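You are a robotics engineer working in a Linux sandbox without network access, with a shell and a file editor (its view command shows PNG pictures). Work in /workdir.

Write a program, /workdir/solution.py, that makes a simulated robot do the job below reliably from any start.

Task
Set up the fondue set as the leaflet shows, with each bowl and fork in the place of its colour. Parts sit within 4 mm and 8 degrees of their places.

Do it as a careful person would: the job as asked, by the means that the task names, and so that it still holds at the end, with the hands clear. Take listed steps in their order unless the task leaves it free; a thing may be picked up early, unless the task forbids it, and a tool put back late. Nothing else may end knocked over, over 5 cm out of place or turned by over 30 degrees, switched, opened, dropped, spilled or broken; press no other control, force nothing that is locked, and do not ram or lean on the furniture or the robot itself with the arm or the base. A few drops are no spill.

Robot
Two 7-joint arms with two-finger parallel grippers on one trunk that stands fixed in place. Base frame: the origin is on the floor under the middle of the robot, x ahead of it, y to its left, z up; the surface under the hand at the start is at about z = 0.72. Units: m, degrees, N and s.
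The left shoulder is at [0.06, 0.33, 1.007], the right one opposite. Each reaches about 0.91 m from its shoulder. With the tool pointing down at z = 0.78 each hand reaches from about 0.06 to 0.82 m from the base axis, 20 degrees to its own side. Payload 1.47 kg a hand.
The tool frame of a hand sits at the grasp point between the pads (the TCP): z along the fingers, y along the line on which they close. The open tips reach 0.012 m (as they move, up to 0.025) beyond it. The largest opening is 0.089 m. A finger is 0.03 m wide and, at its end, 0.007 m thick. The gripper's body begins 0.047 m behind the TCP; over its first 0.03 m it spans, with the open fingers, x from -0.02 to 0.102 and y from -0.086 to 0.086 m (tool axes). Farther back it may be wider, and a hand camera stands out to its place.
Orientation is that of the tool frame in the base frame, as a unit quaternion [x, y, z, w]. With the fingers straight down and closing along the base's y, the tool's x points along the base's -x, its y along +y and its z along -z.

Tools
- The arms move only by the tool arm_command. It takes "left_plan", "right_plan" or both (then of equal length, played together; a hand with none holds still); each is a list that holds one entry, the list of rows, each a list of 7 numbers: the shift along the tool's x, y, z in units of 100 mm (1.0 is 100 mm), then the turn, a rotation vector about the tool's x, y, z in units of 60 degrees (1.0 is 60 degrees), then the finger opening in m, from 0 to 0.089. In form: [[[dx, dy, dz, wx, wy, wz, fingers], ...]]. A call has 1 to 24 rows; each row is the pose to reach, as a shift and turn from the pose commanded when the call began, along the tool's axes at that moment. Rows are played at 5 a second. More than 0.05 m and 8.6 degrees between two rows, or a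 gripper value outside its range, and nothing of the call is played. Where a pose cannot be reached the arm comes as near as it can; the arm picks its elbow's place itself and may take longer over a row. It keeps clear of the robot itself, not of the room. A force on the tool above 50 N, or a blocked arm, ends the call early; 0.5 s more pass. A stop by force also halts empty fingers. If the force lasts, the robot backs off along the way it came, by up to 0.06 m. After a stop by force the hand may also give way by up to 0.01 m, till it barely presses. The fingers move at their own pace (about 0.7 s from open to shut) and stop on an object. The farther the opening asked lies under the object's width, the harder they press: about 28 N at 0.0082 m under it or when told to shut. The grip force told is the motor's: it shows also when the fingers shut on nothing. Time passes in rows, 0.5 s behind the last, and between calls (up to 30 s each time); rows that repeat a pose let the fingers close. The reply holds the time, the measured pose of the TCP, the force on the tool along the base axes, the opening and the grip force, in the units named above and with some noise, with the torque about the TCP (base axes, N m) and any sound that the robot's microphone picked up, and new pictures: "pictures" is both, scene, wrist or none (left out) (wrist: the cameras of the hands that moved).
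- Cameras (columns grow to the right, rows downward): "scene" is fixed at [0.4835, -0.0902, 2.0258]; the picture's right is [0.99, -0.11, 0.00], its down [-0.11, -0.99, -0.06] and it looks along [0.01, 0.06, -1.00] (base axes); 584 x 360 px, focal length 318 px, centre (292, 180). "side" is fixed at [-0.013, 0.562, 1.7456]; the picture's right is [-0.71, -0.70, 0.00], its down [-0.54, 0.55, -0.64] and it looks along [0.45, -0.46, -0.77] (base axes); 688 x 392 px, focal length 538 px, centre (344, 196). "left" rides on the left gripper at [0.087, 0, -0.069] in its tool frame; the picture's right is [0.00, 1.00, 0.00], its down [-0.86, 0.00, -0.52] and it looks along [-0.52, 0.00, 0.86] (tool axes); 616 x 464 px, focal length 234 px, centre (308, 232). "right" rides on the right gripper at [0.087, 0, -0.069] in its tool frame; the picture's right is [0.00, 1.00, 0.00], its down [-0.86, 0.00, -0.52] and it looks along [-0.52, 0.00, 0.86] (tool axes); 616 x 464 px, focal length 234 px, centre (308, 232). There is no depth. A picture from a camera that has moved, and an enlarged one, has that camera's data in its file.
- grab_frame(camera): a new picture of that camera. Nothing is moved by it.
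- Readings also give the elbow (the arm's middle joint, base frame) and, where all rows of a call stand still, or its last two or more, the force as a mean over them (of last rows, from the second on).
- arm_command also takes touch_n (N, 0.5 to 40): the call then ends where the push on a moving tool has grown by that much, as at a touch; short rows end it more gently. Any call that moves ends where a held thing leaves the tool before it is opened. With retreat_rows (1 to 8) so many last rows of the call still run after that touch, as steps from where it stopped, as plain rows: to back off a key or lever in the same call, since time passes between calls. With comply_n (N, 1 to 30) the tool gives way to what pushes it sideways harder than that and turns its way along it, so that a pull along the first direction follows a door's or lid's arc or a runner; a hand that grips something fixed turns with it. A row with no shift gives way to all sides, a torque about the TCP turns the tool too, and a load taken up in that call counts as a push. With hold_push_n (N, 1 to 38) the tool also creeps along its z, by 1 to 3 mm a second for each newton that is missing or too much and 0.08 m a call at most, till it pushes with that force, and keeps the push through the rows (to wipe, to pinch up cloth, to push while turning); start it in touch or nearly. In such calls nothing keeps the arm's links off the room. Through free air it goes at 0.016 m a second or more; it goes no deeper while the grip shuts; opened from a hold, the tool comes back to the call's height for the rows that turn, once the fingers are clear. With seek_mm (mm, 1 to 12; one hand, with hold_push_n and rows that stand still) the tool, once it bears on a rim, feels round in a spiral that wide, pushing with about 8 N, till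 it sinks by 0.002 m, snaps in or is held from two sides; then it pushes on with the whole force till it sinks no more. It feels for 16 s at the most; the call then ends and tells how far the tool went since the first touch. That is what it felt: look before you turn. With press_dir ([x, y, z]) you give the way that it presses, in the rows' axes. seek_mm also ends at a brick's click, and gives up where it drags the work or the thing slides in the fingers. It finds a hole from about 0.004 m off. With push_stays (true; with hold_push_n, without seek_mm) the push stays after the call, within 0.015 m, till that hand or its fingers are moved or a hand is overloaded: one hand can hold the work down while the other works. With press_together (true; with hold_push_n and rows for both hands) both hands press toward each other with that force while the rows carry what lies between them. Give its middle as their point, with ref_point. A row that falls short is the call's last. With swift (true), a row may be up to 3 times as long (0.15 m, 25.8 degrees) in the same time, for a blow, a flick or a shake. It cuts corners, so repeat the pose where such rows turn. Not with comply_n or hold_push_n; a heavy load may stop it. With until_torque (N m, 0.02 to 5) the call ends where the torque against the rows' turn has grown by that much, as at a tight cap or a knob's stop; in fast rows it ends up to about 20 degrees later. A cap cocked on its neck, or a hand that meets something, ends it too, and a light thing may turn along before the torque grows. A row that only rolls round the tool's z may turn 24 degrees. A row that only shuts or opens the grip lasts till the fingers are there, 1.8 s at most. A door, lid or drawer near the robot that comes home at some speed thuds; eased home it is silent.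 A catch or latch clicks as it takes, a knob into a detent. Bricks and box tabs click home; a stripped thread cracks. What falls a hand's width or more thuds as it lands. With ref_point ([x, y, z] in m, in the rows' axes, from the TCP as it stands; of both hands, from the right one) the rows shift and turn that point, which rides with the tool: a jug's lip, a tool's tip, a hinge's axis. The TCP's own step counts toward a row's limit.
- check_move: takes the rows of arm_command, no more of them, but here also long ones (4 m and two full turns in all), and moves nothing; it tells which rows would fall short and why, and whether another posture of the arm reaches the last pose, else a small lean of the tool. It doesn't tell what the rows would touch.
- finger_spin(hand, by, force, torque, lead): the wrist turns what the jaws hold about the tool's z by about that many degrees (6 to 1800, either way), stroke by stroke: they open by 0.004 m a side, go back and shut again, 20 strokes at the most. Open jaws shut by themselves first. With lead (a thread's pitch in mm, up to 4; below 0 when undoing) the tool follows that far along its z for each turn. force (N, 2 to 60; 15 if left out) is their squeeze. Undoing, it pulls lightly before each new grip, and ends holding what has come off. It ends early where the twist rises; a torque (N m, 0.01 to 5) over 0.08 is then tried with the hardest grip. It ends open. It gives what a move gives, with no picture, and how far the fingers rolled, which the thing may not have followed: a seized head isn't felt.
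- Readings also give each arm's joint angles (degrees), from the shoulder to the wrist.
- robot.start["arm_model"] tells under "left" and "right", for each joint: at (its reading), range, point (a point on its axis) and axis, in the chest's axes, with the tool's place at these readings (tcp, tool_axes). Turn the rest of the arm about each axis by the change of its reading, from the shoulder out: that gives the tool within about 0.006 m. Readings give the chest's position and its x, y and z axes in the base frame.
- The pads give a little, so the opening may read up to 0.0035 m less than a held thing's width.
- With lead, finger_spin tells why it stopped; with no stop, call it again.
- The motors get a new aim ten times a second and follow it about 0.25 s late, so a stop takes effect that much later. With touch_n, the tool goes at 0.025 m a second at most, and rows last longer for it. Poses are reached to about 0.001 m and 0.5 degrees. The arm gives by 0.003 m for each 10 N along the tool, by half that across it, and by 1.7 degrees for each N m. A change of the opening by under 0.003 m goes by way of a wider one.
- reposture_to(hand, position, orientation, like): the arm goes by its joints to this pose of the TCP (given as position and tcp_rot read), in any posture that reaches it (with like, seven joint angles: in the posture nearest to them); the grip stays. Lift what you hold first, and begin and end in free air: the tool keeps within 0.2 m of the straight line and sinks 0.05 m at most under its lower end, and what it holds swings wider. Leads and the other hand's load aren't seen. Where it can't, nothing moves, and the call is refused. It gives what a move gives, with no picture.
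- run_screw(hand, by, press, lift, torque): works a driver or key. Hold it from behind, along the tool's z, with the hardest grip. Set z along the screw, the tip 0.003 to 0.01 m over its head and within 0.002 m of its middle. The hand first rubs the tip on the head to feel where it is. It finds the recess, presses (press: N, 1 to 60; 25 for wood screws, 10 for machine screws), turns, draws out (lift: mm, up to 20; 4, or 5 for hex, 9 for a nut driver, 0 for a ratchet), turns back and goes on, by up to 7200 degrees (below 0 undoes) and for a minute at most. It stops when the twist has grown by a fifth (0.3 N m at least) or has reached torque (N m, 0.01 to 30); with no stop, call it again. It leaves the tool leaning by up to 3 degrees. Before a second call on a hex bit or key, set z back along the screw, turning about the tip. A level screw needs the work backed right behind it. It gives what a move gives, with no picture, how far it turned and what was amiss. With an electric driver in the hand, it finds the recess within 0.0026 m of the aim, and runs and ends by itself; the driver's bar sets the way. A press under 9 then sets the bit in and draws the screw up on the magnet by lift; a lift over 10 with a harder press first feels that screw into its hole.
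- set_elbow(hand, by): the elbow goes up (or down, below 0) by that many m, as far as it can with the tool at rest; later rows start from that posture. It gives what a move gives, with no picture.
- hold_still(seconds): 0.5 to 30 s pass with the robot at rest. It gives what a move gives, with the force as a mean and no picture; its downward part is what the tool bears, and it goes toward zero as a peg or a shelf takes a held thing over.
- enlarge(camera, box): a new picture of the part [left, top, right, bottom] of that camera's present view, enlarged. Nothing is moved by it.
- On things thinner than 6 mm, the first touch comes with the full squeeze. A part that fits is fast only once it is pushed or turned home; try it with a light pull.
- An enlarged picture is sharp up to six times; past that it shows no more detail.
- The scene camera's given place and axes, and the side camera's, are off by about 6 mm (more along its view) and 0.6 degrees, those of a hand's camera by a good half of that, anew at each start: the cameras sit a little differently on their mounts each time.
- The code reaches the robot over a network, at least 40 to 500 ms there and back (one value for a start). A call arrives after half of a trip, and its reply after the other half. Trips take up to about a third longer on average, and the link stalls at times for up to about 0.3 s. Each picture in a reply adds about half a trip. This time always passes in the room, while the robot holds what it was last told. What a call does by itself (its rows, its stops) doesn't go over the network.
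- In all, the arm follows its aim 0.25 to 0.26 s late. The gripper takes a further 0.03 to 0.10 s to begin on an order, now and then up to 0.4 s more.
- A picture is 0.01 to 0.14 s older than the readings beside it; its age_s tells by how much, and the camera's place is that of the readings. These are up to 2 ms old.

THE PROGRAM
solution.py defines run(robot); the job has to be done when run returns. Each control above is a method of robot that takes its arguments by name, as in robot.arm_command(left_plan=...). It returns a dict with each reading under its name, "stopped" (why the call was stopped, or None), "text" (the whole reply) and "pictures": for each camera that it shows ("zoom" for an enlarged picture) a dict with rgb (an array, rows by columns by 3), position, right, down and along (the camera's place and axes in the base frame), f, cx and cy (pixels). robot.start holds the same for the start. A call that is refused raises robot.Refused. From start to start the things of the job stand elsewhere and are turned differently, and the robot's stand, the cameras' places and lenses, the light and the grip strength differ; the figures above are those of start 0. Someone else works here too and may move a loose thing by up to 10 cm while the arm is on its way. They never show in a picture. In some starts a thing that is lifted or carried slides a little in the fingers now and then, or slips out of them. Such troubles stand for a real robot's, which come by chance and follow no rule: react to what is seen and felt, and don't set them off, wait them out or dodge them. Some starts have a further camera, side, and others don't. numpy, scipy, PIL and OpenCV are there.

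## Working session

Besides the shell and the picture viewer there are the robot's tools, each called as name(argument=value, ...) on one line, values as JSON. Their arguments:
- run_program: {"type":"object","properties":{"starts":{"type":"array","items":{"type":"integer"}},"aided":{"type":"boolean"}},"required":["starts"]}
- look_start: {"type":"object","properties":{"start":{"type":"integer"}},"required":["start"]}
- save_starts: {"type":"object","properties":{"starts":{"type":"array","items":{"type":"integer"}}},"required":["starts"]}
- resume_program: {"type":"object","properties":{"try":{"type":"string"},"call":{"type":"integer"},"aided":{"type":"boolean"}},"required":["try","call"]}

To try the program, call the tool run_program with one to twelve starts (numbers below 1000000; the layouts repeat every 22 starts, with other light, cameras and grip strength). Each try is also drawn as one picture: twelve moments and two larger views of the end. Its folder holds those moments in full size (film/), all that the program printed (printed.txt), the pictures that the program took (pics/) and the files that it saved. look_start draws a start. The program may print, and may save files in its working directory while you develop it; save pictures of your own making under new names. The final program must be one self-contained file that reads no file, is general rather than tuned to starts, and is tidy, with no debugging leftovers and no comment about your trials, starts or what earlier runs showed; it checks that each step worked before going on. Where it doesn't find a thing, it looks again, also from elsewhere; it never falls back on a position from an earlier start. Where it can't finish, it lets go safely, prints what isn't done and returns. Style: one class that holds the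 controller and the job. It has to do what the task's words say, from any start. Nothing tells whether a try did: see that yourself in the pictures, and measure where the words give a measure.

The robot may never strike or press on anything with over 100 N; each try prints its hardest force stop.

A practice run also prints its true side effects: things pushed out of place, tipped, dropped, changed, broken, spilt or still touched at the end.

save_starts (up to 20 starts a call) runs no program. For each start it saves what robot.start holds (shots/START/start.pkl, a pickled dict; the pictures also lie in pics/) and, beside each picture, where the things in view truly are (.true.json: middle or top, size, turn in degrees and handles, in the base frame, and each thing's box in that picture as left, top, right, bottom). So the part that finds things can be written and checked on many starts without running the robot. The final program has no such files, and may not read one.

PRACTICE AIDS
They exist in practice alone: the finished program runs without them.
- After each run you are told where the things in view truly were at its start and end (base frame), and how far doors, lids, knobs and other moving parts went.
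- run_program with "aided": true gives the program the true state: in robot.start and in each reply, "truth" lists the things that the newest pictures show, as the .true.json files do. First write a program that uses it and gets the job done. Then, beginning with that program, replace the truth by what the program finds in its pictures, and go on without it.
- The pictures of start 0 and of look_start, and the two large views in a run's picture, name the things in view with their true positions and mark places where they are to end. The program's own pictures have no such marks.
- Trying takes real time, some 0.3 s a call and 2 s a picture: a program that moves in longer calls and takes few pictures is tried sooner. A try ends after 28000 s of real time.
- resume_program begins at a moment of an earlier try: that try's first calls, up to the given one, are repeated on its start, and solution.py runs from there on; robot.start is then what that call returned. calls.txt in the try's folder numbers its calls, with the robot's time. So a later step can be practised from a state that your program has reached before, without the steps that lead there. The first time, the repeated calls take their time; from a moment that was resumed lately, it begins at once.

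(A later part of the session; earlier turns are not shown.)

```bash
            raise RuntimeError(f'the {load.part.name} slipped out of the fingers')

    def sight_in(self, goal):
        """Measures the seat and the held part in one picture. Tells the tool's pose that seats the part."""
        part, hand, grasp = self.load.part, self.load.hand, self.load.grasp
        view = self.view(hand, skin_at(part), circle(0.07, goal.pose[:3, 3] + goal.depth * UP, 0.01)[0])
        tool, others = view.body.pose, self.known(part)
        part.pose = tool @ np.linalg.inv(grasp.place)
        pads = pose(apply(tool, grasp.contact), 'z', heading(tool[:3, 1]) - 90)
        found = refine(part, [view], others, HELD, changes((0, -0.009), about_y=(0, -8, 8)), frame=pads)
        if found.sure < 0.6:
            slid = changes((0.006, 0, -0.009, -0.018), about_y=(-45, -30, -17, 0, 17, 30, 45))
            found = surest([found, refine(part, [view], others, HELD * [2, 1, 2, 1, 3, 1], slid, frame=pads)])
        if not self.accept(part, found, 0.3):
            raise RuntimeError(f'the {part.name} is not to be seen in the hand')
        grasp.place = between(part.pose, tool)
        if goal.base:
            furniture = self.board if goal.base.kind in KINDS else goal.base
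            if not self.accept(furniture, refine(furniture, [view], self.known(furniture), SHIFTED, reach=0.004), 0.35):
                raise RuntimeError(f'the {furniture.name} is not where it was')
            goal.pose = self.seat_pose(goal.base, goal.seat, goal.spin)
        return goal.pose @ grasp.place

    def set_in(self, seated, depth):
        """Lowers the held part into its seat, and feels around if it lands on the rim. Tells whether it went in."""
        hand = self.load.hand
        line_down = shifted(seated, (depth + 0.006) * UP)
        self.slide(hand, line_down, 0.01, touch_n=4)
        for spiral in (3, 5, None):
            line_down[2, 3] = seated[2, 3] - 0.003
            self.slide(hand, line_down, max(0.002, depth / 18), touch_n=4)
            if spiral and depth and self.tool(hand)[2, 3] - seated[2, 3] > 0.003:
                self.play(hand, [self.tool(hand)] * 6, hold_push_n=4, seek_mm=spiral,
                          press_dir=(-self.tool(hand)[2, :3]).tolist())
            line_down = self.tool(hand)
            if line_down[2, 3] - seated[2, 3] < (0.003 if depth else 0.008):
                return True
        self.slide(hand, shifted(line_down, (seated[2, 3] + depth + HOVER - line_down[2, 3]) * UP), 0.01, touch_n=20)
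        return False

    def put(self, goal):
        """Brings the held part over its goal, sets it down, lets go and looks how it rests."""
        part, hand = self.load.part, self.load.hand
        seated, misses = goal.pose @ self.load.grasp.place, 0
        for _ in range(5):
            if not self.has_reached(hand, shifted(seated, (goal.depth + HOVER) * UP), 0.005):
                self.travel(hand, shifted(seated, (goal.depth + HOVER) * UP))
            seated = self.sight_in(goal)
            if misses == 2 or not np.isfinite(crowding(self.shoulders[hand], seated, self.load.grasp.width + ROOM / 2,
                                                       self.known(part))):
                break
            if self.has_reached(hand, shifted(seated, (goal.depth + HOVER) * UP), 0.006):
                if self.set_in(seated, goal.depth):
                    self.let_go()
                    part.pose, part.base = goal.pose, goal.base
                    self.measure(part, [self.close_view(hand, part)])
                    return
                misses += 1
        self.spoilt.append(seated)
        raise RuntimeError(f'the {part.name} does not go where it should')

    def let_go(self):
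        load, self.load = self.load, None
        self.set_fingers(load.hand, load.grasp.width + ROOM)
        self.slide(load.hand, self.above(load.part, load.grasp), 0.01)

    # ------------------------------------------------------------ the whole job

    def set_up(self, part):
        """Brings a part to its place, starting over after each setback. Tells whether there was one."""
        self.spoilt, setbacks, refusals = [], 0, 0
        for _ in range(14):
            try:
                if self.load:
                    refusals += 1
                    self.check_furniture(self.board)
                    self.put(self.plan(part, straight=refusals % 2).goal)
                elif part.pose is None:
                    self.find(part)
                else:
                    move = self.approach(part)
                    if not part.done:
                        self.pick(part, move.hand, move.grasp)
                        self.put(move.goal)
                if part.done:
                    return setbacks > 0
            except (RuntimeError, self.robot.Refused) as setback:
                print(f'Setback: {setback}.')
                setbacks += 1
                if part.pose is None and 'not to be seen' in str(setback):
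                    break
        raise RuntimeError(f'the {part.name} could not be set in its place')

    def review(self):
        """Looks at the board from two sides and measures again the parts that should sit on it uncovered."""
        views = self.check_furniture(self.board)
        for part in self.parts:
            cover = KINDS[part.kind].cover
            if part.done and not (cover and self.thing(cover).done):
                try:
                    self.measure(part, views)
                except RuntimeError as setback:
                    print(f'Setback: {setback}.')

    def stand_back(self):
        """Sets down what is still held and takes the hands clear."""
        try:
            if self.load:
                self.put(self.plan(self.load.part, straight=False).goal)
        except RuntimeError:
            if self.load:
                self.slide(self.load.hand, shifted(self.tool(self.load.hand), -0.3 * UP), 0.01, touch_n=4)
                self.let_go()
        self.travel(self.active, PARKING[self.active])

    def work(self):
        try:
            self.survey()
            for _ in range(2 * len(self.parts)):
                to_do = [part for part in self.parts if not part.done]
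                if to_do and (self.set_up(to_do[0]) or len(to_do) == 1):
                    self.review()
        except (RuntimeError, self.robot.Refused) as trouble:
            print(f'Stopped: {trouble}.')
        try:
            self.stand_back()
        except (RuntimeError, self.robot.Refused) as trouble:
            print(f'The hands may not be clear: {trouble}.')
        left_over = [part.name for part in self.parts if not part.done]
        print(f'Not done: {", ".join(left_over)}.' if left_over else 'The fondue set is set up.')


def run(robot):
    FondueSetter(robot).work()
EOF
python - <<'EOF'
p='/workdir/src/d_sight.py'; s=open(p).read()
s=s.replace("LOOSE = np.array(","SHIFTED = np.array([0.001, 0.001, 1e-5, 1e-5, 1e-5, 1e-5])\nLOOSE = np.array(")
open(p,'w').write(s)
p='/workdir/src/b_shapes.py'; s=open(p).read()
s=s.replace("\n\ndef grip(","""FLAT_SPOTS = ([('rack', (x, y, 8)) for x in (-70, 0) for y in (0, 55)]
              + [('tray', (-70, y, 8)) for y in (-65, 0, 65)])


def grip(""")
open(p,'w').write(s)
p='/workdir/src/e_plan.py'; s=open(p).read()
s=s.replace(" + [[goal.cost] for goal in goals]","")
open(p,'w').write(s)
EOF
cat dev/p1.py; sed -n '/^RACK_SEATS/,/^def grip/p' src/b_shapes.py
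```

```text
# offline planning over the true layouts
exec(open('/workdir/dev/lib.py').read())
NAMES={'cup':'candle cup','tea light':'tea light','ring':'pot ring','pot':'fondue pot','lid':'fondue lid'}
def world(s):
    R=Record(start=pickle.load(open(ROOT+f'shots/{s}/start.pkl','rb')),Refused=KeyError)
    J=FondueSetter(R); T=truth(s); get=lambda n:[t for t in T if t['name']==n]
    b=get('fondue board')[0]; J.thing('board').pose=pose((*b['centre'][:2],TABLE),'z',b['yaw'])@pose((0,-0.02,0))
    f=[t for t in T if 'fork' in t['name'] and t['name'][0] in 'yrg'][0]; k={'y':3,'r':1,'g':0}[f['name'][0]]
    rack=J.thing('rack'); rack.pose=pose((*f['centre'][:2],TABLE),'z',f['yaw']+90)@pose((-0.12,-RACK_FORKS[k][1]*MM,0))
    r=get('pot ring')[0]; J.thing('tray').pose=pose((*r['centre'][:2],TABLE),'z',r['yaw']+90)@pose((-0.0715,-0.062,0))
    if os.path.exists(ROOT+f'dev/things{s}.pkl'): J.thing('leaflet').pose=[p for n,k,p in pickle.load(open(ROOT+f'dev/things{s}.pkl','rb')) if n=='leaflet'][0]
    else: J.thing('leaflet').pose=pose((b['centre'][0]+0.2,b['centre'][1]+0.05,TABLE))
    legs=iter(RACK_SEATS['leg'])
    for p in J.parts:
        if p.kind=='leg': p.pose=J.seat_pose(rack,next(legs)); p.base=rack
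        elif p.kind=='fork': p.pose=J.seat_pose(rack,RACK_SEATS['fork'][('green','red','blue','yellow').index(p.colour)]); p.base=rack
        else:
            t=get(NAMES.get(p.kind,f'{p.colour} dip bowl'))
            if not t: print('  no truth for',p.name); p.done=True; continue
            t=t[0]; p.pose=pose(t['centre'],'z',t['yaw'])@pose(-p.shape.middle)
            if p.pose[2,3]<TABLE: p.pose[2,3]=TABLE
    return J
if __name__=='__main__':
  for s in map(int,sys.argv[1:]):
    J=world(s); out=[]; t0=time.time(); here={h:PARKING[h] for h in HANDS}
    for p in J.parts:
        for k in range(3):
            if p.done: break
            try: m=J.plan(p)
            except RuntimeError as e: out.append(f'{p.name}:FAIL'); p.pose=J.seat_pose(J.thing(p.carrier),p.seat); p.done=True; break
            sh=J.shoulders[m.hand]; hov=J.above(p,m.grasp); flag=''
            if clear_path(sh,here[m.hand],hov,m.grasp.width+ROOM,np.zeros((0,3)),J.known(),0.03) is None: flag+='!go'
            d=KINDS[p.kind].depth; c=apply(np.linalg.inv(m.grasp.place),p.shape.skin); A=shifted(p.pose@m.grasp.place,UP*(HOVER+(d if p.base else 0.01))); B=shifted(m.goal.pose@m.grasp.place,UP*(d+HOVER))
            path=clear_path(sh,A,B,m.grasp.width,np.vstack([c,c-0.01*B[2,:3]]),J.known(p),0.03)
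            if path is None: flag+='!carry'
            p.pose=m.goal.pose; p.base=m.goal.base; J.active=m.hand; here={h:PARKING[h] for h in HANDS}; here[m.hand]=J.above(p,m.grasp)
            dd,tt=misplacement(p,J.seat_pose(J.thing(p.carrier),p.seat)); p.done=dd<0.003 and tt<5
            out.append(f"{p.name.replace(' ','')[:2] if p.kind not in('bowl','fork') else p.name[0]+p.kind[0].upper()}:{m.hand[0]}{coordinates_of(m.grasp.place)[4]:.0f}{'w' if m.grasp.width<0.01 and p.kind=='bowl' else ''}/{m.cost:.1f}{'' if p.done else '>>'}{flag}")
    print(s,f'{time.time()-t0:.0f}s',' '.join(out),flush=True)
RACK_SEATS = {'leg': [(*at, 10) for at in RACK_LEGS], 'fork': [(*at, 26) for at in RACK_FORKS]}
FLAT_SPOTS = ([('rack', (x, y, 8)) for x in (-70, 0) for y in (0, 55)]
              + [('tray', (-70, y, 8)) for y in (-65, 0, 65)])


def grip(width, low, high, radius=0, cost=0.0):
```

```bash
cd /workdir; ls; ls dev src runs; wc -l src/*.py dev/*.py; cat dev/build.sh; cat src/a_head.py src/b_shapes.py
```

```text
__pycache__
dev
pics
runs
shots
solution.py
src
start0
dev:
base.py
build.sh
cal0.pkl
cal1.pkl
cal10.pkl
cal2.pkl
cal3.pkl
cal4.pkl
cal5.pkl
cal6.pkl
cal7.pkl
cal8.pkl
cal9.pkl
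collect.py
corr0.npy
corr0R.npy
exp_head.py
kin0.py
leafmosaic.py
lg.sh
lib.py
m1.py
m2.py
m3.py
m4.py
m5.py
m6.py
m7.py
meas.py
montage.py
mv.py
p1.py
refit.py
rz.py
show.py
t1.py
t2.py
tab.py
things0.pkl
things1.pkl
things10.pkl
things2.pkl
things3.pkl
things4.pkl
things5.pkl
things6.pkl
things7.pkl
things8.pkl
things9.pkl
trace.py
v.py

runs:
002_start1
004_start0
005_start0
006_start0
007_start0
008_start0
009_start0
010_start0
010_start1
010_start10
010_start2
010_start3
010_start4
010_start5
010_start6
010_start7
010_start8
010_start9
011_start0
012_start0
013_start0

src:
a_head.py
b_shapes.py
c_arm.py
d_sight.py
e_plan.py
f_job.py
   239 src/a_head.py
    84 src/b_shapes.py
    62 src/c_arm.py
   281 src/d_sight.py
   191 src/e_plan.py
   527 src/f_job.py
    72 dev/base.py
    46 dev/collect.py
    21 dev/exp_head.py
    18 dev/kin0.py
    14 dev/leafmosaic.py
    67 dev/lib.py
     6 dev/m1.py
    31 dev/m2.py
    32 dev/m3.py
    15 dev/m4.py
    14 dev/m5.py
    10 dev/m6.py
    28 dev/m7.py
    42 dev/meas.py
     9 dev/montage.py
    14 dev/mv.py
    39 dev/p1.py
    22 dev/refit.py
    44 dev/rz.py
     7 dev/show.py
    19 dev/t1.py
    33 dev/t2.py
    12 dev/tab.py
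    69 dev/trace.py
    16 dev/v.py
  2084 total
#!/bin/bash
# usage: build.sh [extra dev files...]
cd /workdir; cat src/a_head.py src/b_shapes.py src/c_arm.py src/d_sight.py src/e_plan.py src/f_job.py "$@" > solution.py; python -m py_compile solution.py && wc -l solution.py
"""Sets up the fondue set as its leaflet shows.

Every thing is known by its shape. The hand cameras find the things by fitting their outlines to the
edges in the pictures; grasps and paths are planned against those shapes. Each part is measured again
before it is gripped, while it is held and after it is let go.

Poses are 4 x 4 matrices in the base frame. Shapes are written in mm, all else is in m and degrees.
"""
import functools
import itertools
from types import SimpleNamespace as Record

import cv2
import numpy as np
from scipy.optimize import least_squares
from scipy.spatial import Delaunay
from scipy.spatial.transform import Rotation

MM = 0.001
TABLE = 0.72
UP = np.array([0.0, 0.0, 1.0])
HANDS = ('right', 'left')
WIDEST = 0.089


# ---------------------------------------------------------------- poses

def pose(at=(0, 0, 0), axes='z', angles=0.0):
    """The pose at a point, turned by Euler angles."""
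    result = np.eye(4)
    result[:3, :3] = Rotation.from_euler(axes, angles, degrees=True).as_matrix()
    result[:3, 3] = at
    return result


def nudge(change):
    """The pose made of a shift and a rotation vector in radians."""
    result = np.eye(4)
    result[:3, :3] = cv2.Rodrigues(np.array(change[3:], float))[0]
    result[:3, 3] = change[:3]
    return result


def shifted(place, by):
    result = np.array(place)
    result[..., :3, 3] += by
    return result


def apply(place, points):
    return points @ place[:3, :3].T + place[:3, 3]


def unapply(place, points):
    return (points - place[:3, 3]) @ place[:3, :3]


def between(first, second):
    """The second pose in the axes of the first."""
    return np.linalg.inv(first) @ second


def length(vectors):
    return np.sqrt(np.einsum('...i,...i', vectors, vectors))


def unit(vectors):
    return vectors / np.maximum(length(vectors), 1e-12)[..., None]


def angle(first, second):
    return np.degrees(np.arccos(np.clip(np.einsum('...i,...i', unit(first), unit(second)), -1, 1)))


def turn_of(place):
    return np.degrees(Rotation.from_matrix(place[:3, :3]).as_rotvec())


def heading(vectors):
    return np.degrees(np.arctan2(vectors[..., 1], vectors[..., 0]))


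def wrapped(degrees, period=360):
    return (degrees + period / 2) % period - period / 2


def tool_pose(coordinates):
    """Tool poses from x, y, z, the heading of the camera's side, the fingers' lean to that side and their roll."""
    coordinates = np.asarray(coordinates, float)
    result = np.zeros(coordinates.shape[:-1] + (4, 4))
    turn = Rotation.from_euler('ZYX', coordinates[..., 3:] * [1, -1, 1], degrees=True)
    result[..., :3, :3] = turn.as_matrix() * [1, -1, -1]
    result[..., :3, 3] = coordinates[..., :3]
    result[..., 3, 3] = 1
    return result


def coordinates_of(tool):
    return np.r_[tool[:3, 3], Rotation.from_matrix(tool[:3, :3] * [1, -1, -1]).as_euler('ZYX', degrees=True) * [1, -1, 1]]


def glide(start, end, step=0.03):
    """Poses on the straight way from one pose to another, without the first."""
    turn = np.radians(turn_of(between(start, end)))
    shift = end[:3, 3] - start[:3, 3]
    count = int(max(1, np.ceil(length(shift) / step), np.ceil(np.degrees(length(turn)) / 7)))
    return [shifted(start @ nudge(np.r_[0, 0, 0, turn * part]), shift * part)
            for part in np.arange(1, count + 1) / count]


# ---------------------------------------------------------------- solids

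def block(low, high, corner=0, place=np.eye(4)):
    """A box between two corners; its upright edges are rounded by corner."""
    low, high = np.minimum(low, high) * MM, np.maximum(low, high) * MM
    half = (high - low) / 2
    return Record(place=place @ pose((low + high) / 2), half=half, reach=length(half), corner=corner * MM, profile=None)


def turned(profile, place=np.eye(4)):
    """A solid of revolution about z from its (radius, height) outline, which runs outward from below."""
    profile = np.array(profile, float) * MM
    middle = (profile[:, 1].min() + profile[:, 1].max()) / 2
    profile[:, 1] -= middle
    half = profile.max(axis=0)[[0, 0, 1]]
    cell, border = 0.2 * MM, 30 * MM
    corner = np.array([-half[0] - border, -half[2] - border])
    columns, rows = np.ceil(-2 * corner / cell).astype(int)
    inside = np.zeros((rows, columns), np.uint8)
    for side in (1, -1):
        cv2.fillPoly(inside, [np.round((profile * [side, 1] - corner) / cell).astype(np.int32)], 1)
    field = cv2.distanceTransform(1 - inside, cv2.DIST_L2, 5) - cv2.distanceTransform(inside, cv2.DIST_L2, 5)
    return Record(place=place @ pose((0, 0, middle)), half=half, reach=np.hypot(half[0], half[2]), profile=profile,
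                  field=(field + 1) * cell, cell=cell, origin=corner)


def rod(radius, height, place=np.eye(4)):
    return turned([(0, 0), (radius, 0), (radius, height), (0, height)], place)


def distance_to(solid, points):
    """Signed distances of points, given in the solid's own axes."""
    if solid.profile is None:
        beyond = np.abs(points) - solid.half
        return length(np.maximum(beyond, 0)) + np.minimum(beyond.max(axis=-1), 0)
    cells = (np.stack([np.hypot(points[..., 0], points[..., 1]), points[..., 2]], -1) - solid.origin) / solid.cell
    within = np.clip(cells, 0, np.array(solid.field.shape[::-1]) - 1)
    index = (within + 0.5).astype(int)
    return solid.field[index[..., 1], index[..., 0]] + length(cells - within) * solid.cell


def hides(solid, points, eye, margin):
    """Which of the points the solid, grown by the margin, hides from the eye; all in the solid's own axes."""
    rays = eye - points
    with np.errstate(divide='ignore', invalid='ignore'):
        low, high = (-solid.half - margin - points) / rays, (solid.half + margin - points) / rays
    enter = np.maximum(np.fmin(low, high).max(axis=1), 0)
    leave = np.minimum(np.fmax(low, high).min(axis=1), 1)
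    hit = enter < leave
    if solid.profile is not None and hit.any():
        steps = np.linspace(enter[hit], leave[hit], 40, axis=1)
        hit[hit] = (distance_to(solid, points[hit, None] + steps[..., None] * rays[hit, None]) < margin).any(axis=1)
    return hit


def circle(radius, centre, spacing):
    """Points of a level circle with their tangents."""
    turns = np.linspace(0, 2 * np.pi, max(12, int(2 * np.pi * radius / spacing)), endpoint=False)
    outward = np.c_[np.cos(turns), np.sin(turns), 0 * turns]
    return outward * radius + centre, np.cross(UP, outward)


def line(start, end, spacing):
    """Points of a line with their tangents."""
    count = int(round(length(end - start) / spacing))
    parts = (np.arange(count) + 0.5) / max(count, 1)
    return start + parts[:, None] * (end - start), np.tile(unit(end - start), (count, 1))


def edges_of(solid, eye, spacing):
    """The creases and contours of a solid as seen from the eye, as pieces of points and tangents."""
    if solid.profile is None:
        for axis, first, second in itertools.product(range(2 if solid.corner else 3), (-1, 1), (-1, 1)):
            along = np.eye(3)[axis] * (solid.half[axis] - solid.corner)
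            middle = np.roll([0, first, second], axis) * solid.half
            yield line(middle - along, middle + along, spacing)
        return
    corners = solid.profile
    sides = np.roll(corners, -1, axis=0) - corners
    normals = unit(sides[:, ::-1] * [1, -1])
    for (radius, height), side, normal, earlier in zip(corners, sides, normals, np.roll(normals, 1, axis=0)):
        if radius > 0:
            points, tangents = circle(radius, UP * height, spacing)
            facing = [np.einsum('ij,ij->i', np.c_[points[:, :2] / radius * n[0], np.full(len(points), n[1])],
                                eye - points) > 0 for n in (earlier, normal)]
            convex = earlier[0] * normal[1] - earlier[1] * normal[0] > 0
            shown = (facing[0] != facing[1]) & convex | facing[0] & facing[1] & (angle(earlier, normal) > 70)
            yield points[shown], tangents[shown]
        if normal[0] > 0.1:
            cosine = (radius - normal[1] * (eye[2] - height) / normal[0]) / max(np.hypot(*eye[:2]), 1e-9)
            for turn in np.arccos(cosine) * np.array([-1, 1]) + np.arctan2(eye[1], eye[0]) if abs(cosine) < 1 else ():
                plane = np.array([[np.cos(turn), np.sin(turn), 0], UP])
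                yield line(np.array([radius, height]) @ plane, (np.array([radius, height]) + side) @ plane, spacing)


def skin_of(solid, spacing):
    """Points spread over the surface of a solid, in the axes of the thing that it belongs to."""
    if solid.profile is None:
        ticks = [np.linspace(-half, half, int(np.ceil(2 * half / spacing)) + 1) for half in solid.half]
        points = np.stack(np.meshgrid(*ticks), -1).reshape(-1, 3)
        return apply(solid.place, points[np.isclose(np.abs(points), solid.half).any(axis=1)])
    rings = [corner for start, end in zip(solid.profile[:-1], solid.profile[1:])
             for corner in np.linspace(start, end, int(np.ceil(length(end - start) / spacing)), endpoint=False)]
    return apply(solid.place, np.vstack([circle(radius, UP * height, spacing)[0] for radius, height in rings if radius]))


def shape(*solids, holes=(), lines=(), painted=0.5, bare=-1):
    """A thing's shape: its solids, its holes' rims as (x, y, z, radius) and the lines drawn on it.

    Above the height bare, at least the painted share of what shows has the thing's colour."""
    skin = np.vstack([skin_of(solid, min(0.012, max(0.005, solid.reach / 8))) for solid in solids])
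    middle, coat = (skin.min(axis=0) + skin.max(axis=0)) / 2, skin[skin[:, 2] > bare * MM]
    thickness = np.median(np.ptp(skin, axis=0))
    return Record(solids=solids, holes=np.reshape(holes, (-1, 4)) * MM, lines=np.reshape(lines, (-1, 2, 3)) * MM,
                  painted=painted, coat=coat[::len(coat) // 150 + 1], skin=skin, middle=middle,
                  reach=length(skin - middle).max(), thickness=thickness, slender=thickness < 0.02)


def placed(thing, place):
    """A copy of a thing at another pose."""
    return Record(**{**vars(thing), 'pose': place})


def middle_of(thing):
    return apply(thing.pose, thing.shape.middle)


def skin_at(thing):
    return apply(thing.pose, thing.shape.skin)

# ---------------------------------------------------------------- the set

PLACE_COLOURS = ('red', 'yellow', 'green', 'blue')
LEG_HOLES = [(47 * np.cos(turn), 47 * np.sin(turn)) for turn in np.radians([90, 210, 330])]
BOWL_RECESSES = [(-112, -42), (-112, 42), (112, 42), (112, -42)]
RAIL_HOLES = [(-72, 105), (-24, 105), (24, 105), (72, 105)]
RACK_LEGS = [(-105, -75), (-50, -75), (5, -75)]
RACK_FORKS = [(120, -75), (120, -25), (120, 25), (120, 75)]
SHEET = pose(axes='y', angles=30)
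PANELS = ([((0, -203, z), (0, 203, z)) for z in (8, 96, 185, 273)]
          + [((0, y, 96), (0, y, 273)) for y in (-203, -101.5, 0, 101.5, 203)])


def bores(centres, height, radius):
    """The rims of chamfered holes."""
    return [(*centre, height - 1 + chamfer, radius + chamfer) for centre in centres for chamfer in (0, 1)]


SHAPES = {
    'board': shape(block((-150, -85, 0), (150, 125, 24), 20), block((-110, 93, 104), (110, 117, 118), 5),
                   *(rod(5, 80, pose((x * MM, 0.105, 0.024))) for x in (-100, 100)),
                   holes=bores([(0, 0)], 24, 23) + bores(LEG_HOLES, 24, 6.3) + bores(BOWL_RECESSES, 24, 21)
                   + bores(RAIL_HOLES, 118, 4.6)),
    'rack': shape(block((-135, -110, 0), (145, 110, 8)), block((-125, -89, 8), (25, -61, 26), 3),
                  block((108, -99, 99), (132, 99, 112), 2),
                  *(block((108, side * 91, 8), (132, side * 99, 99)) for side in (-1, 1))),
    'tray': shape(block((-140, -130, 0), (140, 130, 8)),
                  *(block((16, y - 3, 8), (127, y + 3, 20)) for y in (89.5, 34)),
                  *(block((31, y - 3, 8), (112, y + 3, 16)) for y in (-36, -96))),
    'leaflet': shape(block((0, -212, 0), (1, 212, 305), place=SHEET), lines=apply(SHEET, np.array(PANELS))),
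    'cup': shape(turned([(0, 0), (21.5, 0), (22.5, 1), (22.5, 24), (20.5, 24), (19.5, 23), (19.5, 16), (0, 16)]),
                 holes=bores([(0, 0)], 24, 19.5)),
    'tea light': shape(turned([(0, 0), (18, 0), (19, 1), (19, 16), (0, 16)])),
    'leg': shape(turned([(0, 0), (5, 0), (6, 1), (6, 68), (3.8, 68), (3.8, 74.3), (1.8, 76.3), (0, 76.3)]),
                 painted=0.3),
    'ring': shape(turned([(36, 0), (59, 0), (59, 8), (37, 8), (36, 7), (36, 0)]),
                  holes=bores([(0, 0)], 8, 36) + [(*at, 8, 5) for at in LEG_HOLES]),
    'bowl': shape(turned([(0, 0), (19.5, 0), (20.5, 1), (20.5, 12), (27, 20), (28, 42.5), (24.3, 42.5), (24, 23),
                          (17, 14.5), (0, 14.5)]), holes=[(0, 0, 14.5, 17)], painted=0.4),
    'fork': shape(turned([(0, 24), (2, 24), (2, 70), (3, 70), (4.2, 72), (4.2, 86), (6.5, 86), (6.5, 153.5),
                          (4, 156), (0, 156)]), block((-3.3, -0.7, 0), (3.3, 0.7, 24)), bare=90),
    'pot': shape(turned([(0, 0), (33, 0), (34, 1), (34, 6), (39, 6), (46, 11), (55, 30), (55, 60), (51, 60), (51, 30),
                         (43, 14), (0, 14)]),
                 turned([(0, 55), (8, 55), (8, 95), (9.5, 115), (7, 118), (0, 118)], pose((0, 0, 0.041), 'x', 90)),
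                 holes=[(0, 0, 14, 43)], painted=0.08),
    'lid': shape(turned([(0, 0), (49.5, 0), (50.5, 1), (50.5, 8), (56, 8), (56, 12), (35, 17), (8, 19), (8, 23),
                         (13, 27), (13, 39), (10, 42), (0, 42)]), painted=0.4),
}


# The leaflet's steps in order: each part, its colour and its seat. A seat is the thing that carries the part
# and where the part's foot sits in it; the board's y points to its rail.
STEPS = ([('cup', 'grey', 'board', (0, 0, 12)), ('tea light', 'grey', 'cup', (0, 0, 16))]
         + [('leg', 'black', 'board', (*at, 12)) for at in LEG_HOLES] + [('ring', 'grey', 'board', (0, 0, 80))]
         + [('bowl', colour, 'board', (*at, 12)) for colour, at in zip(PLACE_COLOURS, BOWL_RECESSES)][::-1]
         + [('fork', colour, 'board', (*at, 32)) for colour, at in zip(PLACE_COLOURS, RAIL_HOLES)][::-1]
         + [('pot', 'red', 'ring', (0, 0, 2)), ('lid', 'red', 'pot', (0, 0, 52))])
RACK_SEATS = {'leg': [(*at, 10) for at in RACK_LEGS], 'fork': [(*at, 26) for at in RACK_FORKS]}
FLAT_SPOTS = ([('rack', (x, y, 8)) for x in (-70, 0) for y in (0, 55)]
              + [('tray', (-70, y, 8)) for y in (-65, 0, 65)])


def grip(width, low, high, radius=0, cost=0.0):
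    """A way to hold a part: across its axis, or on its wall at a radius, with the pads between two heights."""
    return Record(width=width * MM, low=low * MM, high=high * MM, radius=radius * MM, cost=cost)


def kind(depth, period, cover, *grips):
    """A kind of part: how deep it sinks into its seat, after which turn it looks the same (0 if it is round),
    which later part covers it, and its grips."""
    return Record(depth=depth * MM, period=period, cover=cover, grips=grips)


KINDS = {
    'cup': kind(12, 0, 'tea light', grip(45, 13.5, 24)),
    'tea light': kind(8, 0, 'ring', grip(38, 8.5, 16)),
    'leg': kind(12, 0, 'ring', grip(12, 40, 68)),
    'ring': kind(8, 120, 'pot', grip(25, -1, 8, 46.5)),
    'bowl': kind(12, 0, None, grip(55.5, 23, 42), grip(9, 28, 42, 22.3, cost=1.5)),
    'fork': kind(86, 180, None, grip(13, 120, 154)),
    'pot': kind(6, 360, 'lid', grip(6, 36, 60, 51.7)),
    'lid': kind(8, 0, None, grip(26, 23, 39)),
}
```

```bash
cd /workdir; cat src/c_arm.py src/d_sight.py
```

```text
# ---------------------------------------------------------------- the robot's build

UPPER_ARM, FOREARM, WRIST = (0.0525, 0.293), (0.0775, 0.3425), (0.076, 0.247)
PAD_WIDTH = 0.033
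PALM = (block((-24, -53, -47), (31, 53, -85)), block((-34, -51, -85), (37, 51, -152)),
        block((-57, -17, -83), (-30, 17, -118)), rod(40, 150, pose((0, 0, -0.30))))
CAMERA_MOUNT = (block((-13, -13, -13), (13, 13, 13), place=pose((0.094, 0, -0.083), 'y', -31)),
                block((-36, -4, -4), (36, 4, 4), place=pose((0.064, 0, -0.104), 'y', -33)))
PALM_SKIN = np.vstack([skin_of(solid, 0.012) for solid in PALM + CAMERA_MOUNT])


def fingertip(opening):
    """How far the fingertips reach beyond the TCP."""
    return 0.012 - 0.042 + np.sqrt(0.055 ** 2 - (0.0355 - (WIDEST - opening) / 2) ** 2)


@functools.lru_cache(maxsize=None)
def fingers(opening_mm):
    """The solids and the skin of both fingers with their links, in the tool's axes."""
    face, tip, knuckle = opening_mm / 2, fingertip(opening_mm * MM) / MM, 55 + 0.38 * opening_mm
    solids = []
    for side in (-1, 1):
        solids += [block((-16.5, side * face, tip), (16.5, side * (face + 7), tip - 41)),
                   block((-9, side * (face + 7), tip - 8), (9, side * (face + 14), tip - 41)),
                   block((-16, side * (face + 2), tip - 41), (16, side * (face + 20), -47)),
                   block((-8, side * (face + 20), tip - 46), (8, side * (face + 34), -60)),
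                   block((-8, side * (face + 20), tip - 56), (8, side * knuckle, -85))]
    return solids, np.vstack([skin_of(solid, 0.008) for solid in solids])


def arm_posture(shoulder, tools):
    """The joint angles, wrist, elbow and stretch of an arm that reaches the tool poses with its elbow on top."""
    upper, fore = np.hypot(*UPPER_ARM), np.hypot(*FOREARM)
    along, flange = tools[:, :3, 2], tools[:, :3, 3] - WRIST[1] * tools[:, :3, 2] - shoulder
    forearm = unit((tools[:, :3, 3] - shoulder) * [1, 1, 0])
    for _ in range(6):
        wrist = flange + WRIST[0] * np.cross(unit(np.cross(forearm, along)), along)
        stretch = length(wrist)
        bend = np.arccos(np.clip((stretch ** 2 - upper ** 2 - fore ** 2) / (2 * upper * fore), -1, 1))
        swing = np.arctan2(wrist[:, 1], wrist[:, 0])
        rise = (np.arctan2(np.hypot(wrist[:, 0], wrist[:, 1]), wrist[:, 2])
                - np.arctan2(fore * np.sin(bend), upper + fore * np.cos(bend)))
        slope = rise + bend + np.arctan2(*FOREARM)
        forearm = np.c_[np.cos(swing) * np.sin(slope), np.sin(swing) * np.sin(slope), np.cos(slope)]
    hand = Rotation.from_euler('ZY', np.c_[swing, slope]).as_matrix().transpose(0, 2, 1) @ tools[:, :3, :3] * [-1, -1, 1]
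    lift = rise - np.arctan2(*UPPER_ARM)
    joints = np.degrees(np.c_[swing, lift, 0 * swing, slope - lift, np.arctan2(hand[:, 1, 2], hand[:, 0, 2]),
                              np.arccos(np.clip(hand[:, 2, 2], -1, 1)), np.arctan2(hand[:, 2, 1], -hand[:, 2, 0])])
    if shoulder[1] > 0:
        joints[:, ::2] *= -1
    elbow = upper * np.c_[np.cos(swing) * np.sin(rise), np.sin(swing) * np.sin(rise), np.cos(rise)]
    return Record(joints=joints, wrist=wrist + shoulder, elbow=elbow + shoulder, stretch=stretch)


def strain(posture, spare=0.0):
    """How near postures are to the arm's limits: 0 when at ease, infinite beyond them."""
    joints = np.abs(posture.joints)
    near = np.maximum(0, [(posture.stretch - 0.59) / 0.052, (joints[:, 3] - 155) / 17, (joints[:, 4] - 50) / 50,
                          (35 - joints[:, 5]) / 22, (joints[:, 5] - 130) / 30, (joints[:, 6] - 110) / 45])
    return np.where(near.max(axis=0) > 1 + spare, np.inf, (near ** 2).sum(axis=0))



# ---------------------------------------------------------------- seeing

# Hue range (degrees) and least saturation of each colour.
COLOURS = {'red': (-25, 9, 0.38), 'yellow': (38, 65, 0.45), 'green': (85, 175, 0.25), 'blue': (200, 245, 0.38)}
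# How far a fit may shift (m) and turn (radians) a thing from where it was expected, about the base axes.
FLAT = np.array([0.03, 0.03, 1e-5, 1e-5, 1e-5, 0.2])
SHIFTED = np.array([0.001, 0.001, 1e-5, 1e-5, 1e-5, 1e-5])
LOOSE = np.array([0.03, 0.03, 0.004, 0.12, 0.12, 0.3])
SEATED = np.array([0.002, 0.002, 0.004, 0.004, 0.004, 0.01])
FALLEN = np.array([0.03, 0.03, 0.03, 0.25, 0.25, 0.25])
# The same for a held part, about its pads, and for a camera on its mount.
HELD = np.array([0.003, 0.0007, 0.006, 0.02, 0.1, 0.03])
MOUNT_PLAY = np.array([0.004, 0.004, 0.008, 0.007, 0.007, 0.007])


def make_view(picture, hand, body):
    """A picture prepared for fitting. The body is the hand that took it, as a thing that hides others."""
    rgb = np.float32(picture['rgb'])
    smooth = cv2.GaussianBlur(rgb, (0, 0), 1.0)
    hue, saturation, value = cv2.split(cv2.cvtColor(smooth, cv2.COLOR_RGB2HSV))
    paints = {name: ((hue - low) % 360 < high - low) & (saturation > least)
              for name, (low, high, least) in COLOURS.items()}
    paints['grey'] = (saturation < 0.22) | (np.abs(hue - 230) < 45) & (saturation < 0.5)
    paints['black'] = value < 0.45 * np.percentile(value[::4, ::4], 90)
    camera = camera_pose(picture)
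    return Record(hand=hand, body=body, given=camera, camera=camera, f=picture['f'], size=np.array(rgb.shape[1::-1]),
                  centre=np.array([picture['cx'], picture['cy']]) - 0.5, paints=paints,
                  slopes=[cv2.Sobel(smooth, -1, across, 1 - across, scale=1 / 8) for across in (1, 0)],
                  light=cv2.blur(rgb.mean(axis=2), (7, 7)) + 25)


def camera_pose(picture):
    result = shifted(np.eye(4), picture['position'])
    result[:3, :3] = Rotation.from_matrix(np.transpose([picture[key] for key in ('right', 'down', 'along')])).as_matrix()
    return result


def project(view, points):
    local = unapply(view.camera, points)
    return local[..., :2] / np.maximum(local[..., 2:], 0.01) * view.f + view.centre


def within(view, pixels, border=3):
    return ((pixels > border) & (pixels < view.size - 1 - border)).all(axis=-1)


def sample(image, pixels, method=cv2.INTER_LINEAR):
    return cv2.remap(image, np.float32(pixels), None, method, borderMode=cv2.BORDER_REPLICATE)


def unhidden(points, eye, thing, others):
    """Which points of a thing are hidden from the eye neither by itself nor by the others."""
    shown = np.ones(len(points), bool)
    middle = middle_of(thing)
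    for other in [thing, *others]:
        for solid in other.shape.solids:
            place = other.pose @ solid.place
            along = np.clip((place[:3, 3] - middle) @ unit(eye - middle), 0, length(eye - middle))
            if length(middle + along * unit(eye - middle) - place[:3, 3]) < solid.reach + thing.shape.reach:
                shown[shown] = ~hides(solid, unapply(place, points[shown]), unapply(place, eye),
                                      -1.2 * MM if other is thing else 1.5 * MM)
    return shown


def outline(thing, eye, spacing, others=()):
    """The points of a thing's edges that show from the eye, with their tangents."""
    pieces = [(thing.pose, circle(hole[3], hole[:3], spacing / 2)) for hole in thing.shape.holes]
    pieces += [(thing.pose, line(*ends, spacing)) for ends in thing.shape.lines]
    for solid in thing.shape.solids:
        place = thing.pose @ solid.place
        pieces += [(place, piece) for piece in edges_of(solid, unapply(place, eye), spacing)]
    points = np.vstack([apply(place, piece[0]) for place, piece in pieces])
    tangents = np.vstack([piece[1] @ place[:3, :3].T for place, piece in pieces])
    shown = unhidden(points, eye, thing, others)
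    return points[shown], tangents[shown]


def surface(thing, eye, others=()):
    """Some points of a thing's coloured surface that show from the eye."""
    points = apply(thing.pose, thing.shape.coat)
    return points[unhidden(points, eye, thing, others)]


def normals_of(view, points, tangents):
    return unit(project(view, points + 0.1 * MM * tangents) - project(view, points))[:, ::-1] * [1, -1]


def edge_matches(view, thing, others, reach):
    """For each point of a thing's outline: the picture's edges across it, and how it moves with the thing."""
    eye = view.camera[:3, 3]
    grain = length(middle_of(thing) - eye) / view.f
    points, tangents = outline(thing, eye, max(2 * grain, thing.shape.reach / 35), [view.body, *others])
    pixels = project(view, points)
    shown = within(view, pixels)
    if shown.sum() < 12:
        return None
    points, pixels, normals = points[shown], pixels[shown], normals_of(view, points[shown], tangents[shown])
    steps = np.arange(-int(reach / grain) - 3, int(reach / grain) + 4)
    probes = pixels[:, None] + steps[:, None] * normals[:, None]
    across, down = (sample(slope, probes) for slope in view.slopes)
    cosine, sine = normals.T[:, :, None, None]
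    right_way, wrong_way = length(across * cosine + down * sine), length(across * sine - down * cosine)
    before, here, after = right_way[:, :-2], right_way[:, 1:-1], right_way[:, 2:]
    contrast = (np.maximum(right_way - 1.5 * wrong_way, 0) / sample(view.light, probes))[:, 1:-1] ** 2
    local = unapply(view.camera, points)
    sideways = np.c_[normals, -np.einsum('ij,ij->i', normals, local[:, :2]) / local[:, 2]]
    size = local[:, 2:] / view.f
    return Record(points=points, normals=sideways @ view.camera[:3, :3].T, grain=size,
                  offsets=(steps[1:-1] + (before - after) / np.minimum(2 * (before - 2 * here + after), -1e-6)) * size,
                  strengths=((here >= before) & (here > after)) * contrast / (contrast + 0.035 ** 2))


def levers(match, frame):
    """How far a shift and turn about the frame's axes moves each point across its edge."""
    normals = match.normals @ frame[:3, :3]
    return np.c_[normals, np.cross(unapply(frame, match.points), normals)]


def fit(thing, views, others, play, reach=0.008, frame=None, first_change=np.zeros(6), mounts=None):
    """Moves a thing onto its edges in the views, within its play about the frame's axes.

    Given the corrections of the hands' camera mounts, it improves them too."""
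    frame = pose(middle_of(thing)) if frame is None else frame
    start = between(frame, thing.pose)
    stiffness = 1 / np.r_[play, np.tile(MOUNT_PLAY if mounts else 1e-6 * MOUNT_PLAY, 2)] ** 2
    total = np.r_[first_change, np.zeros(12)]
    thing.pose = frame @ nudge(first_change) @ start
    first_mounts = dict(mounts or {})
    for width in (reach, reach / 2.5, 1.2 * MM):
        matches = {index: match for index, view in enumerate(views) if (match := edge_matches(view, thing, others, width))}
        for index, match in matches.items():
            match.levers = np.zeros((len(match.points), 18))
            match.levers[:, :6] = levers(match, shifted(frame, frame[:3, :3] @ total[:3]))
            first = 6 + 6 * HANDS.index(views[index].hand)
            match.levers[:, first:first + 6] = -levers(match, views[index].camera)
        change = np.zeros(18)
        for spread in np.geomspace(width / 2, width / 6, 6):
            normal, pull = np.diag(stiffness), -stiffness * total
            for index, match in matches.items():
                misses = match.offsets - (match.levers @ change)[:, None]
                likely = match.strengths * np.exp(-0.5 * (misses / np.maximum(spread, 0.7 * match.grain)) ** 2)
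                weights = likely / (likely.sum(axis=1, keepdims=True) + 0.1) / (0.4 * MM + 1.5 * match.grain) ** 2
                normal += match.levers.T @ (match.levers * weights.sum(axis=1, keepdims=True))
                pull += match.levers.T @ (weights * match.offsets).sum(axis=1)
            change = np.linalg.solve(normal, pull)
        total += change
        thing.pose = frame @ nudge(total[:6]) @ start
        for view in views if mounts else ():
            first = 6 + 6 * HANDS.index(view.hand)
            mounts[view.hand] = first_mounts[view.hand] @ nudge(total[first:first + 6])
            view.camera = view.given @ mounts[view.hand]


def paint_share(thing, views, others):
    """How well the views show the thing's colour where it is thought to be, from 0 to 1."""
    if not thing.colour:
        return 1.0
    hits = []
    for view in views:
        pixels = project(view, surface(thing, view.camera[:3, 3], [view.body, *others]))
        columns, rows = np.round(pixels[within(view, pixels)]).astype(int).T
        hits += list(view.paints[thing.colour][rows, columns])
    return min(1.0, np.mean(hits) / thing.shape.painted) if hits else 0.0


def edge_maps(view, tolerance):
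    """For eight directions, how strong an edge of that direction lies within the tolerance of each pixel."""
    across, down = view.slopes
    kernel = cv2.getStructuringElement(cv2.MORPH_ELLIPSE, (2 * tolerance + 1,) * 2)
    slopes = [length(across * np.float32(np.cos(turn)) + down * np.float32(np.sin(turn))) for turn in np.arange(8) * np.pi / 8]
    contrasts = [(np.maximum(slopes[index] - 2 * slopes[index - 4], 0) / view.light) ** 2 for index in range(8)]
    return np.array([cv2.dilate(contrast / (contrast + 0.05 ** 2), kernel) for contrast in contrasts])


def likely_poses(thing, view, stances, centre, radius):
    """The poses that explain a view best, of stances shifted to all points within the radius of the centre."""
    eye, step = view.camera[:3, 3], max(2.5 * MM, thing.shape.thickness / 20)
    scale = view.f / length(centre - eye)
    maps = edge_maps(view, int(np.ceil(0.5 * step * scale)))
    paint = np.float32(view.paints[thing.colour] if thing.colour else np.ones_like(view.light))
    promising = cv2.blur(paint, (int(max(0.03, 1.3 * thing.shape.thickness) * scale),) * 2) > 0.15 * thing.shape.painted
    count = min(15, int(radius / step) + 1)
    ticks, side = np.arange(-count, count + 1) * step, (2 * count + 1) * step
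    shifts = np.stack(np.meshgrid(ticks, ticks, [0]), -1).reshape(-1, 3)
    tiles = np.arange(-round(radius / side), round(radius / side) + 1) * side
    coloured = apply(stances[0], thing.shape.coat).mean(axis=0)[None]
    found = []
    for tile in np.stack(np.meshgrid(tiles + centre[0], tiles + centre[1], [0]), -1).reshape(-1, 3):
        spots = shifts[(lookup(view, promising[None], 0, tile + coloured, shifts) > 0)
                       & (length((tile + shifts - centre)[:, :2]) <= radius + step)]
        for stance in stances if len(spots) else ():
            trial = placed(thing, shifted(stance, tile))
            points, tangents = outline(trial, eye, max(step, thing.shape.reach / 12))
            directions = np.round(heading(normals_of(view, points, tangents)) / 22.5).astype(int) % 8
            scores = lookup(view, maps, directions, points, spots)
            if thing.colour:
                scores *= np.minimum(1, lookup(view, paint[None], 0, surface(trial, eye), spots) / thing.shape.painted)
            for _ in range(2):
                best = np.argmax(scores)
                found.append((scores[best], shifted(trial.pose, spots[best])))
                scores[length(spots - spots[best]) < 4 * step] = 0
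    return sorted(found, key=lambda entry: -entry[0])


def lookup(view, maps, layers, points, shifts):
    """The mean of the maps under the points, for each shift of them."""
    local = np.float32(unapply(view.camera, points)) + np.float32(shifts @ view.camera[:3, :3])[:, None]
    scale = np.float32(view.f) / np.maximum(local[..., 2], np.float32(0.01))
    columns, rows = ((local[..., axis] * scale + np.float32(view.centre[axis] + 0.5)).astype(np.int32) for axis in (0, 1))
    inside = (columns >= 0) & (columns < view.size[0]) & (rows >= 0) & (rows < view.size[1])
    return (maps[layers, rows * inside, columns * inside] * inside).sum(axis=1) / max(len(points), 1)


def certainty(thing, views, others):
    """How well a thing's pose explains the views, from 0 to 1."""
    on_edge = [strength for view in views if (match := edge_matches(view, thing, others, 1.2 * MM))
               for strength in (match.strengths * (np.abs(match.offsets) < 0.4 * MM + match.grain)).max(axis=1)]
    return sum(on_edge) / (len(on_edge) + 8) * paint_share(thing, views, others)


def showing(thing, views):
    """The views that show enough of a thing, and a slender one from its side."""
    return [view for view in views if within(view, project(view, skin_at(thing))).mean() > 0.5 - thing.shape.reach
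            and not (thing.shape.slender and angle(view.camera[:3, 3] - middle_of(thing), thing.pose[:3, 2]) < 14)]


def changes(rises=(0,), about_x=(0,), about_y=(0,)):
    """All ways to combine rises with turns (degrees) about x or about y, as shifts and rotation vectors."""
    turns = {(turn, 0) for turn in about_x} | {(0, turn) for turn in about_y}
    return [np.r_[0, 0, rise, np.radians(turn), 0] for rise in rises for turn in sorted(turns)]


LEANING = changes(about_x=(0, -10, 10), about_y=(-10, 10))


def surest(findings):
    return max(findings, key=lambda found: found.sure)


def refine(thing, views, others, play, starts=changes(), reach=0.008, frame=None):
    """A copy of a thing fitted to the views from each of the starts, as it fits best, with how sure that is."""
    frame = pose(middle_of(thing)) if frame is None else frame
    findings = [placed(thing, thing.pose) for _ in starts]
    for found, start in zip(findings, starts):
        fit(found, views, others, play, reach, frame, start)
        change = between(frame, found.pose) @ between(thing.pose, frame)
        surprise = ((np.r_[change[:3, 3], np.radians(turn_of(change))] / play) ** 2).sum()
        found.sure = certainty(found, views, others) * np.exp(-0.01 * min(surprise, 15))
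    return surest(findings)


def locate(thing, views, others, stances, centre, radius):
    """Searches the views for a thing in any of the stances. Gives copies of it where it may be."""
    likely = sorted((entry for view in views for entry in likely_poses(thing, view, stances, centre, radius)[:20]),
                    key=lambda entry: -entry[0])
    play, starts = (LOOSE, LEANING) if thing.kind in KINDS else (FLAT * [1, 1, 300, 1, 1, 1], changes())
    findings, tried = [], []
    for score, place in likely:
        trial, marks = placed(thing, place), apply(place, thing.shape.skin[::40])
        if len(tried) == 6 or findings and score < 0.7 * surest(findings).sure:
            break
        if not crowded(trial, others) and all(length(marks - old).max() > 0.2 * thing.shape.thickness for old in tried):
            tried.append(marks)
            found = refine(trial, showing(trial, views), others, play, starts, max(0.008, thing.shape.thickness / 12))
            findings += [] if crowded(found, others) else [found]
    return findings


def crowded(thing, others):
    """Whether a part would share its room with another part, or a piece of furniture with another piece."""
    return any(length(middle_of(other) - middle_of(thing)) < 0.3 * (thing.shape.thickness + other.shape.thickness)
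               for other in others if (other.kind in KINDS) == (thing.kind in KINDS))


def lookalikes(part):
    """Copies of a part turned about its axis or end for end, which pictures from afar hardly tell from it."""
    centre = pose(part.shape.middle * UP)
    return [placed(part, part.pose @ centre @ pose(axes='zx', angles=(spin, flip)) @ np.linalg.inv(centre))
            for spin in range(0, KINDS[part.kind].period or 1, 15) for flip in (0, 180)]
```

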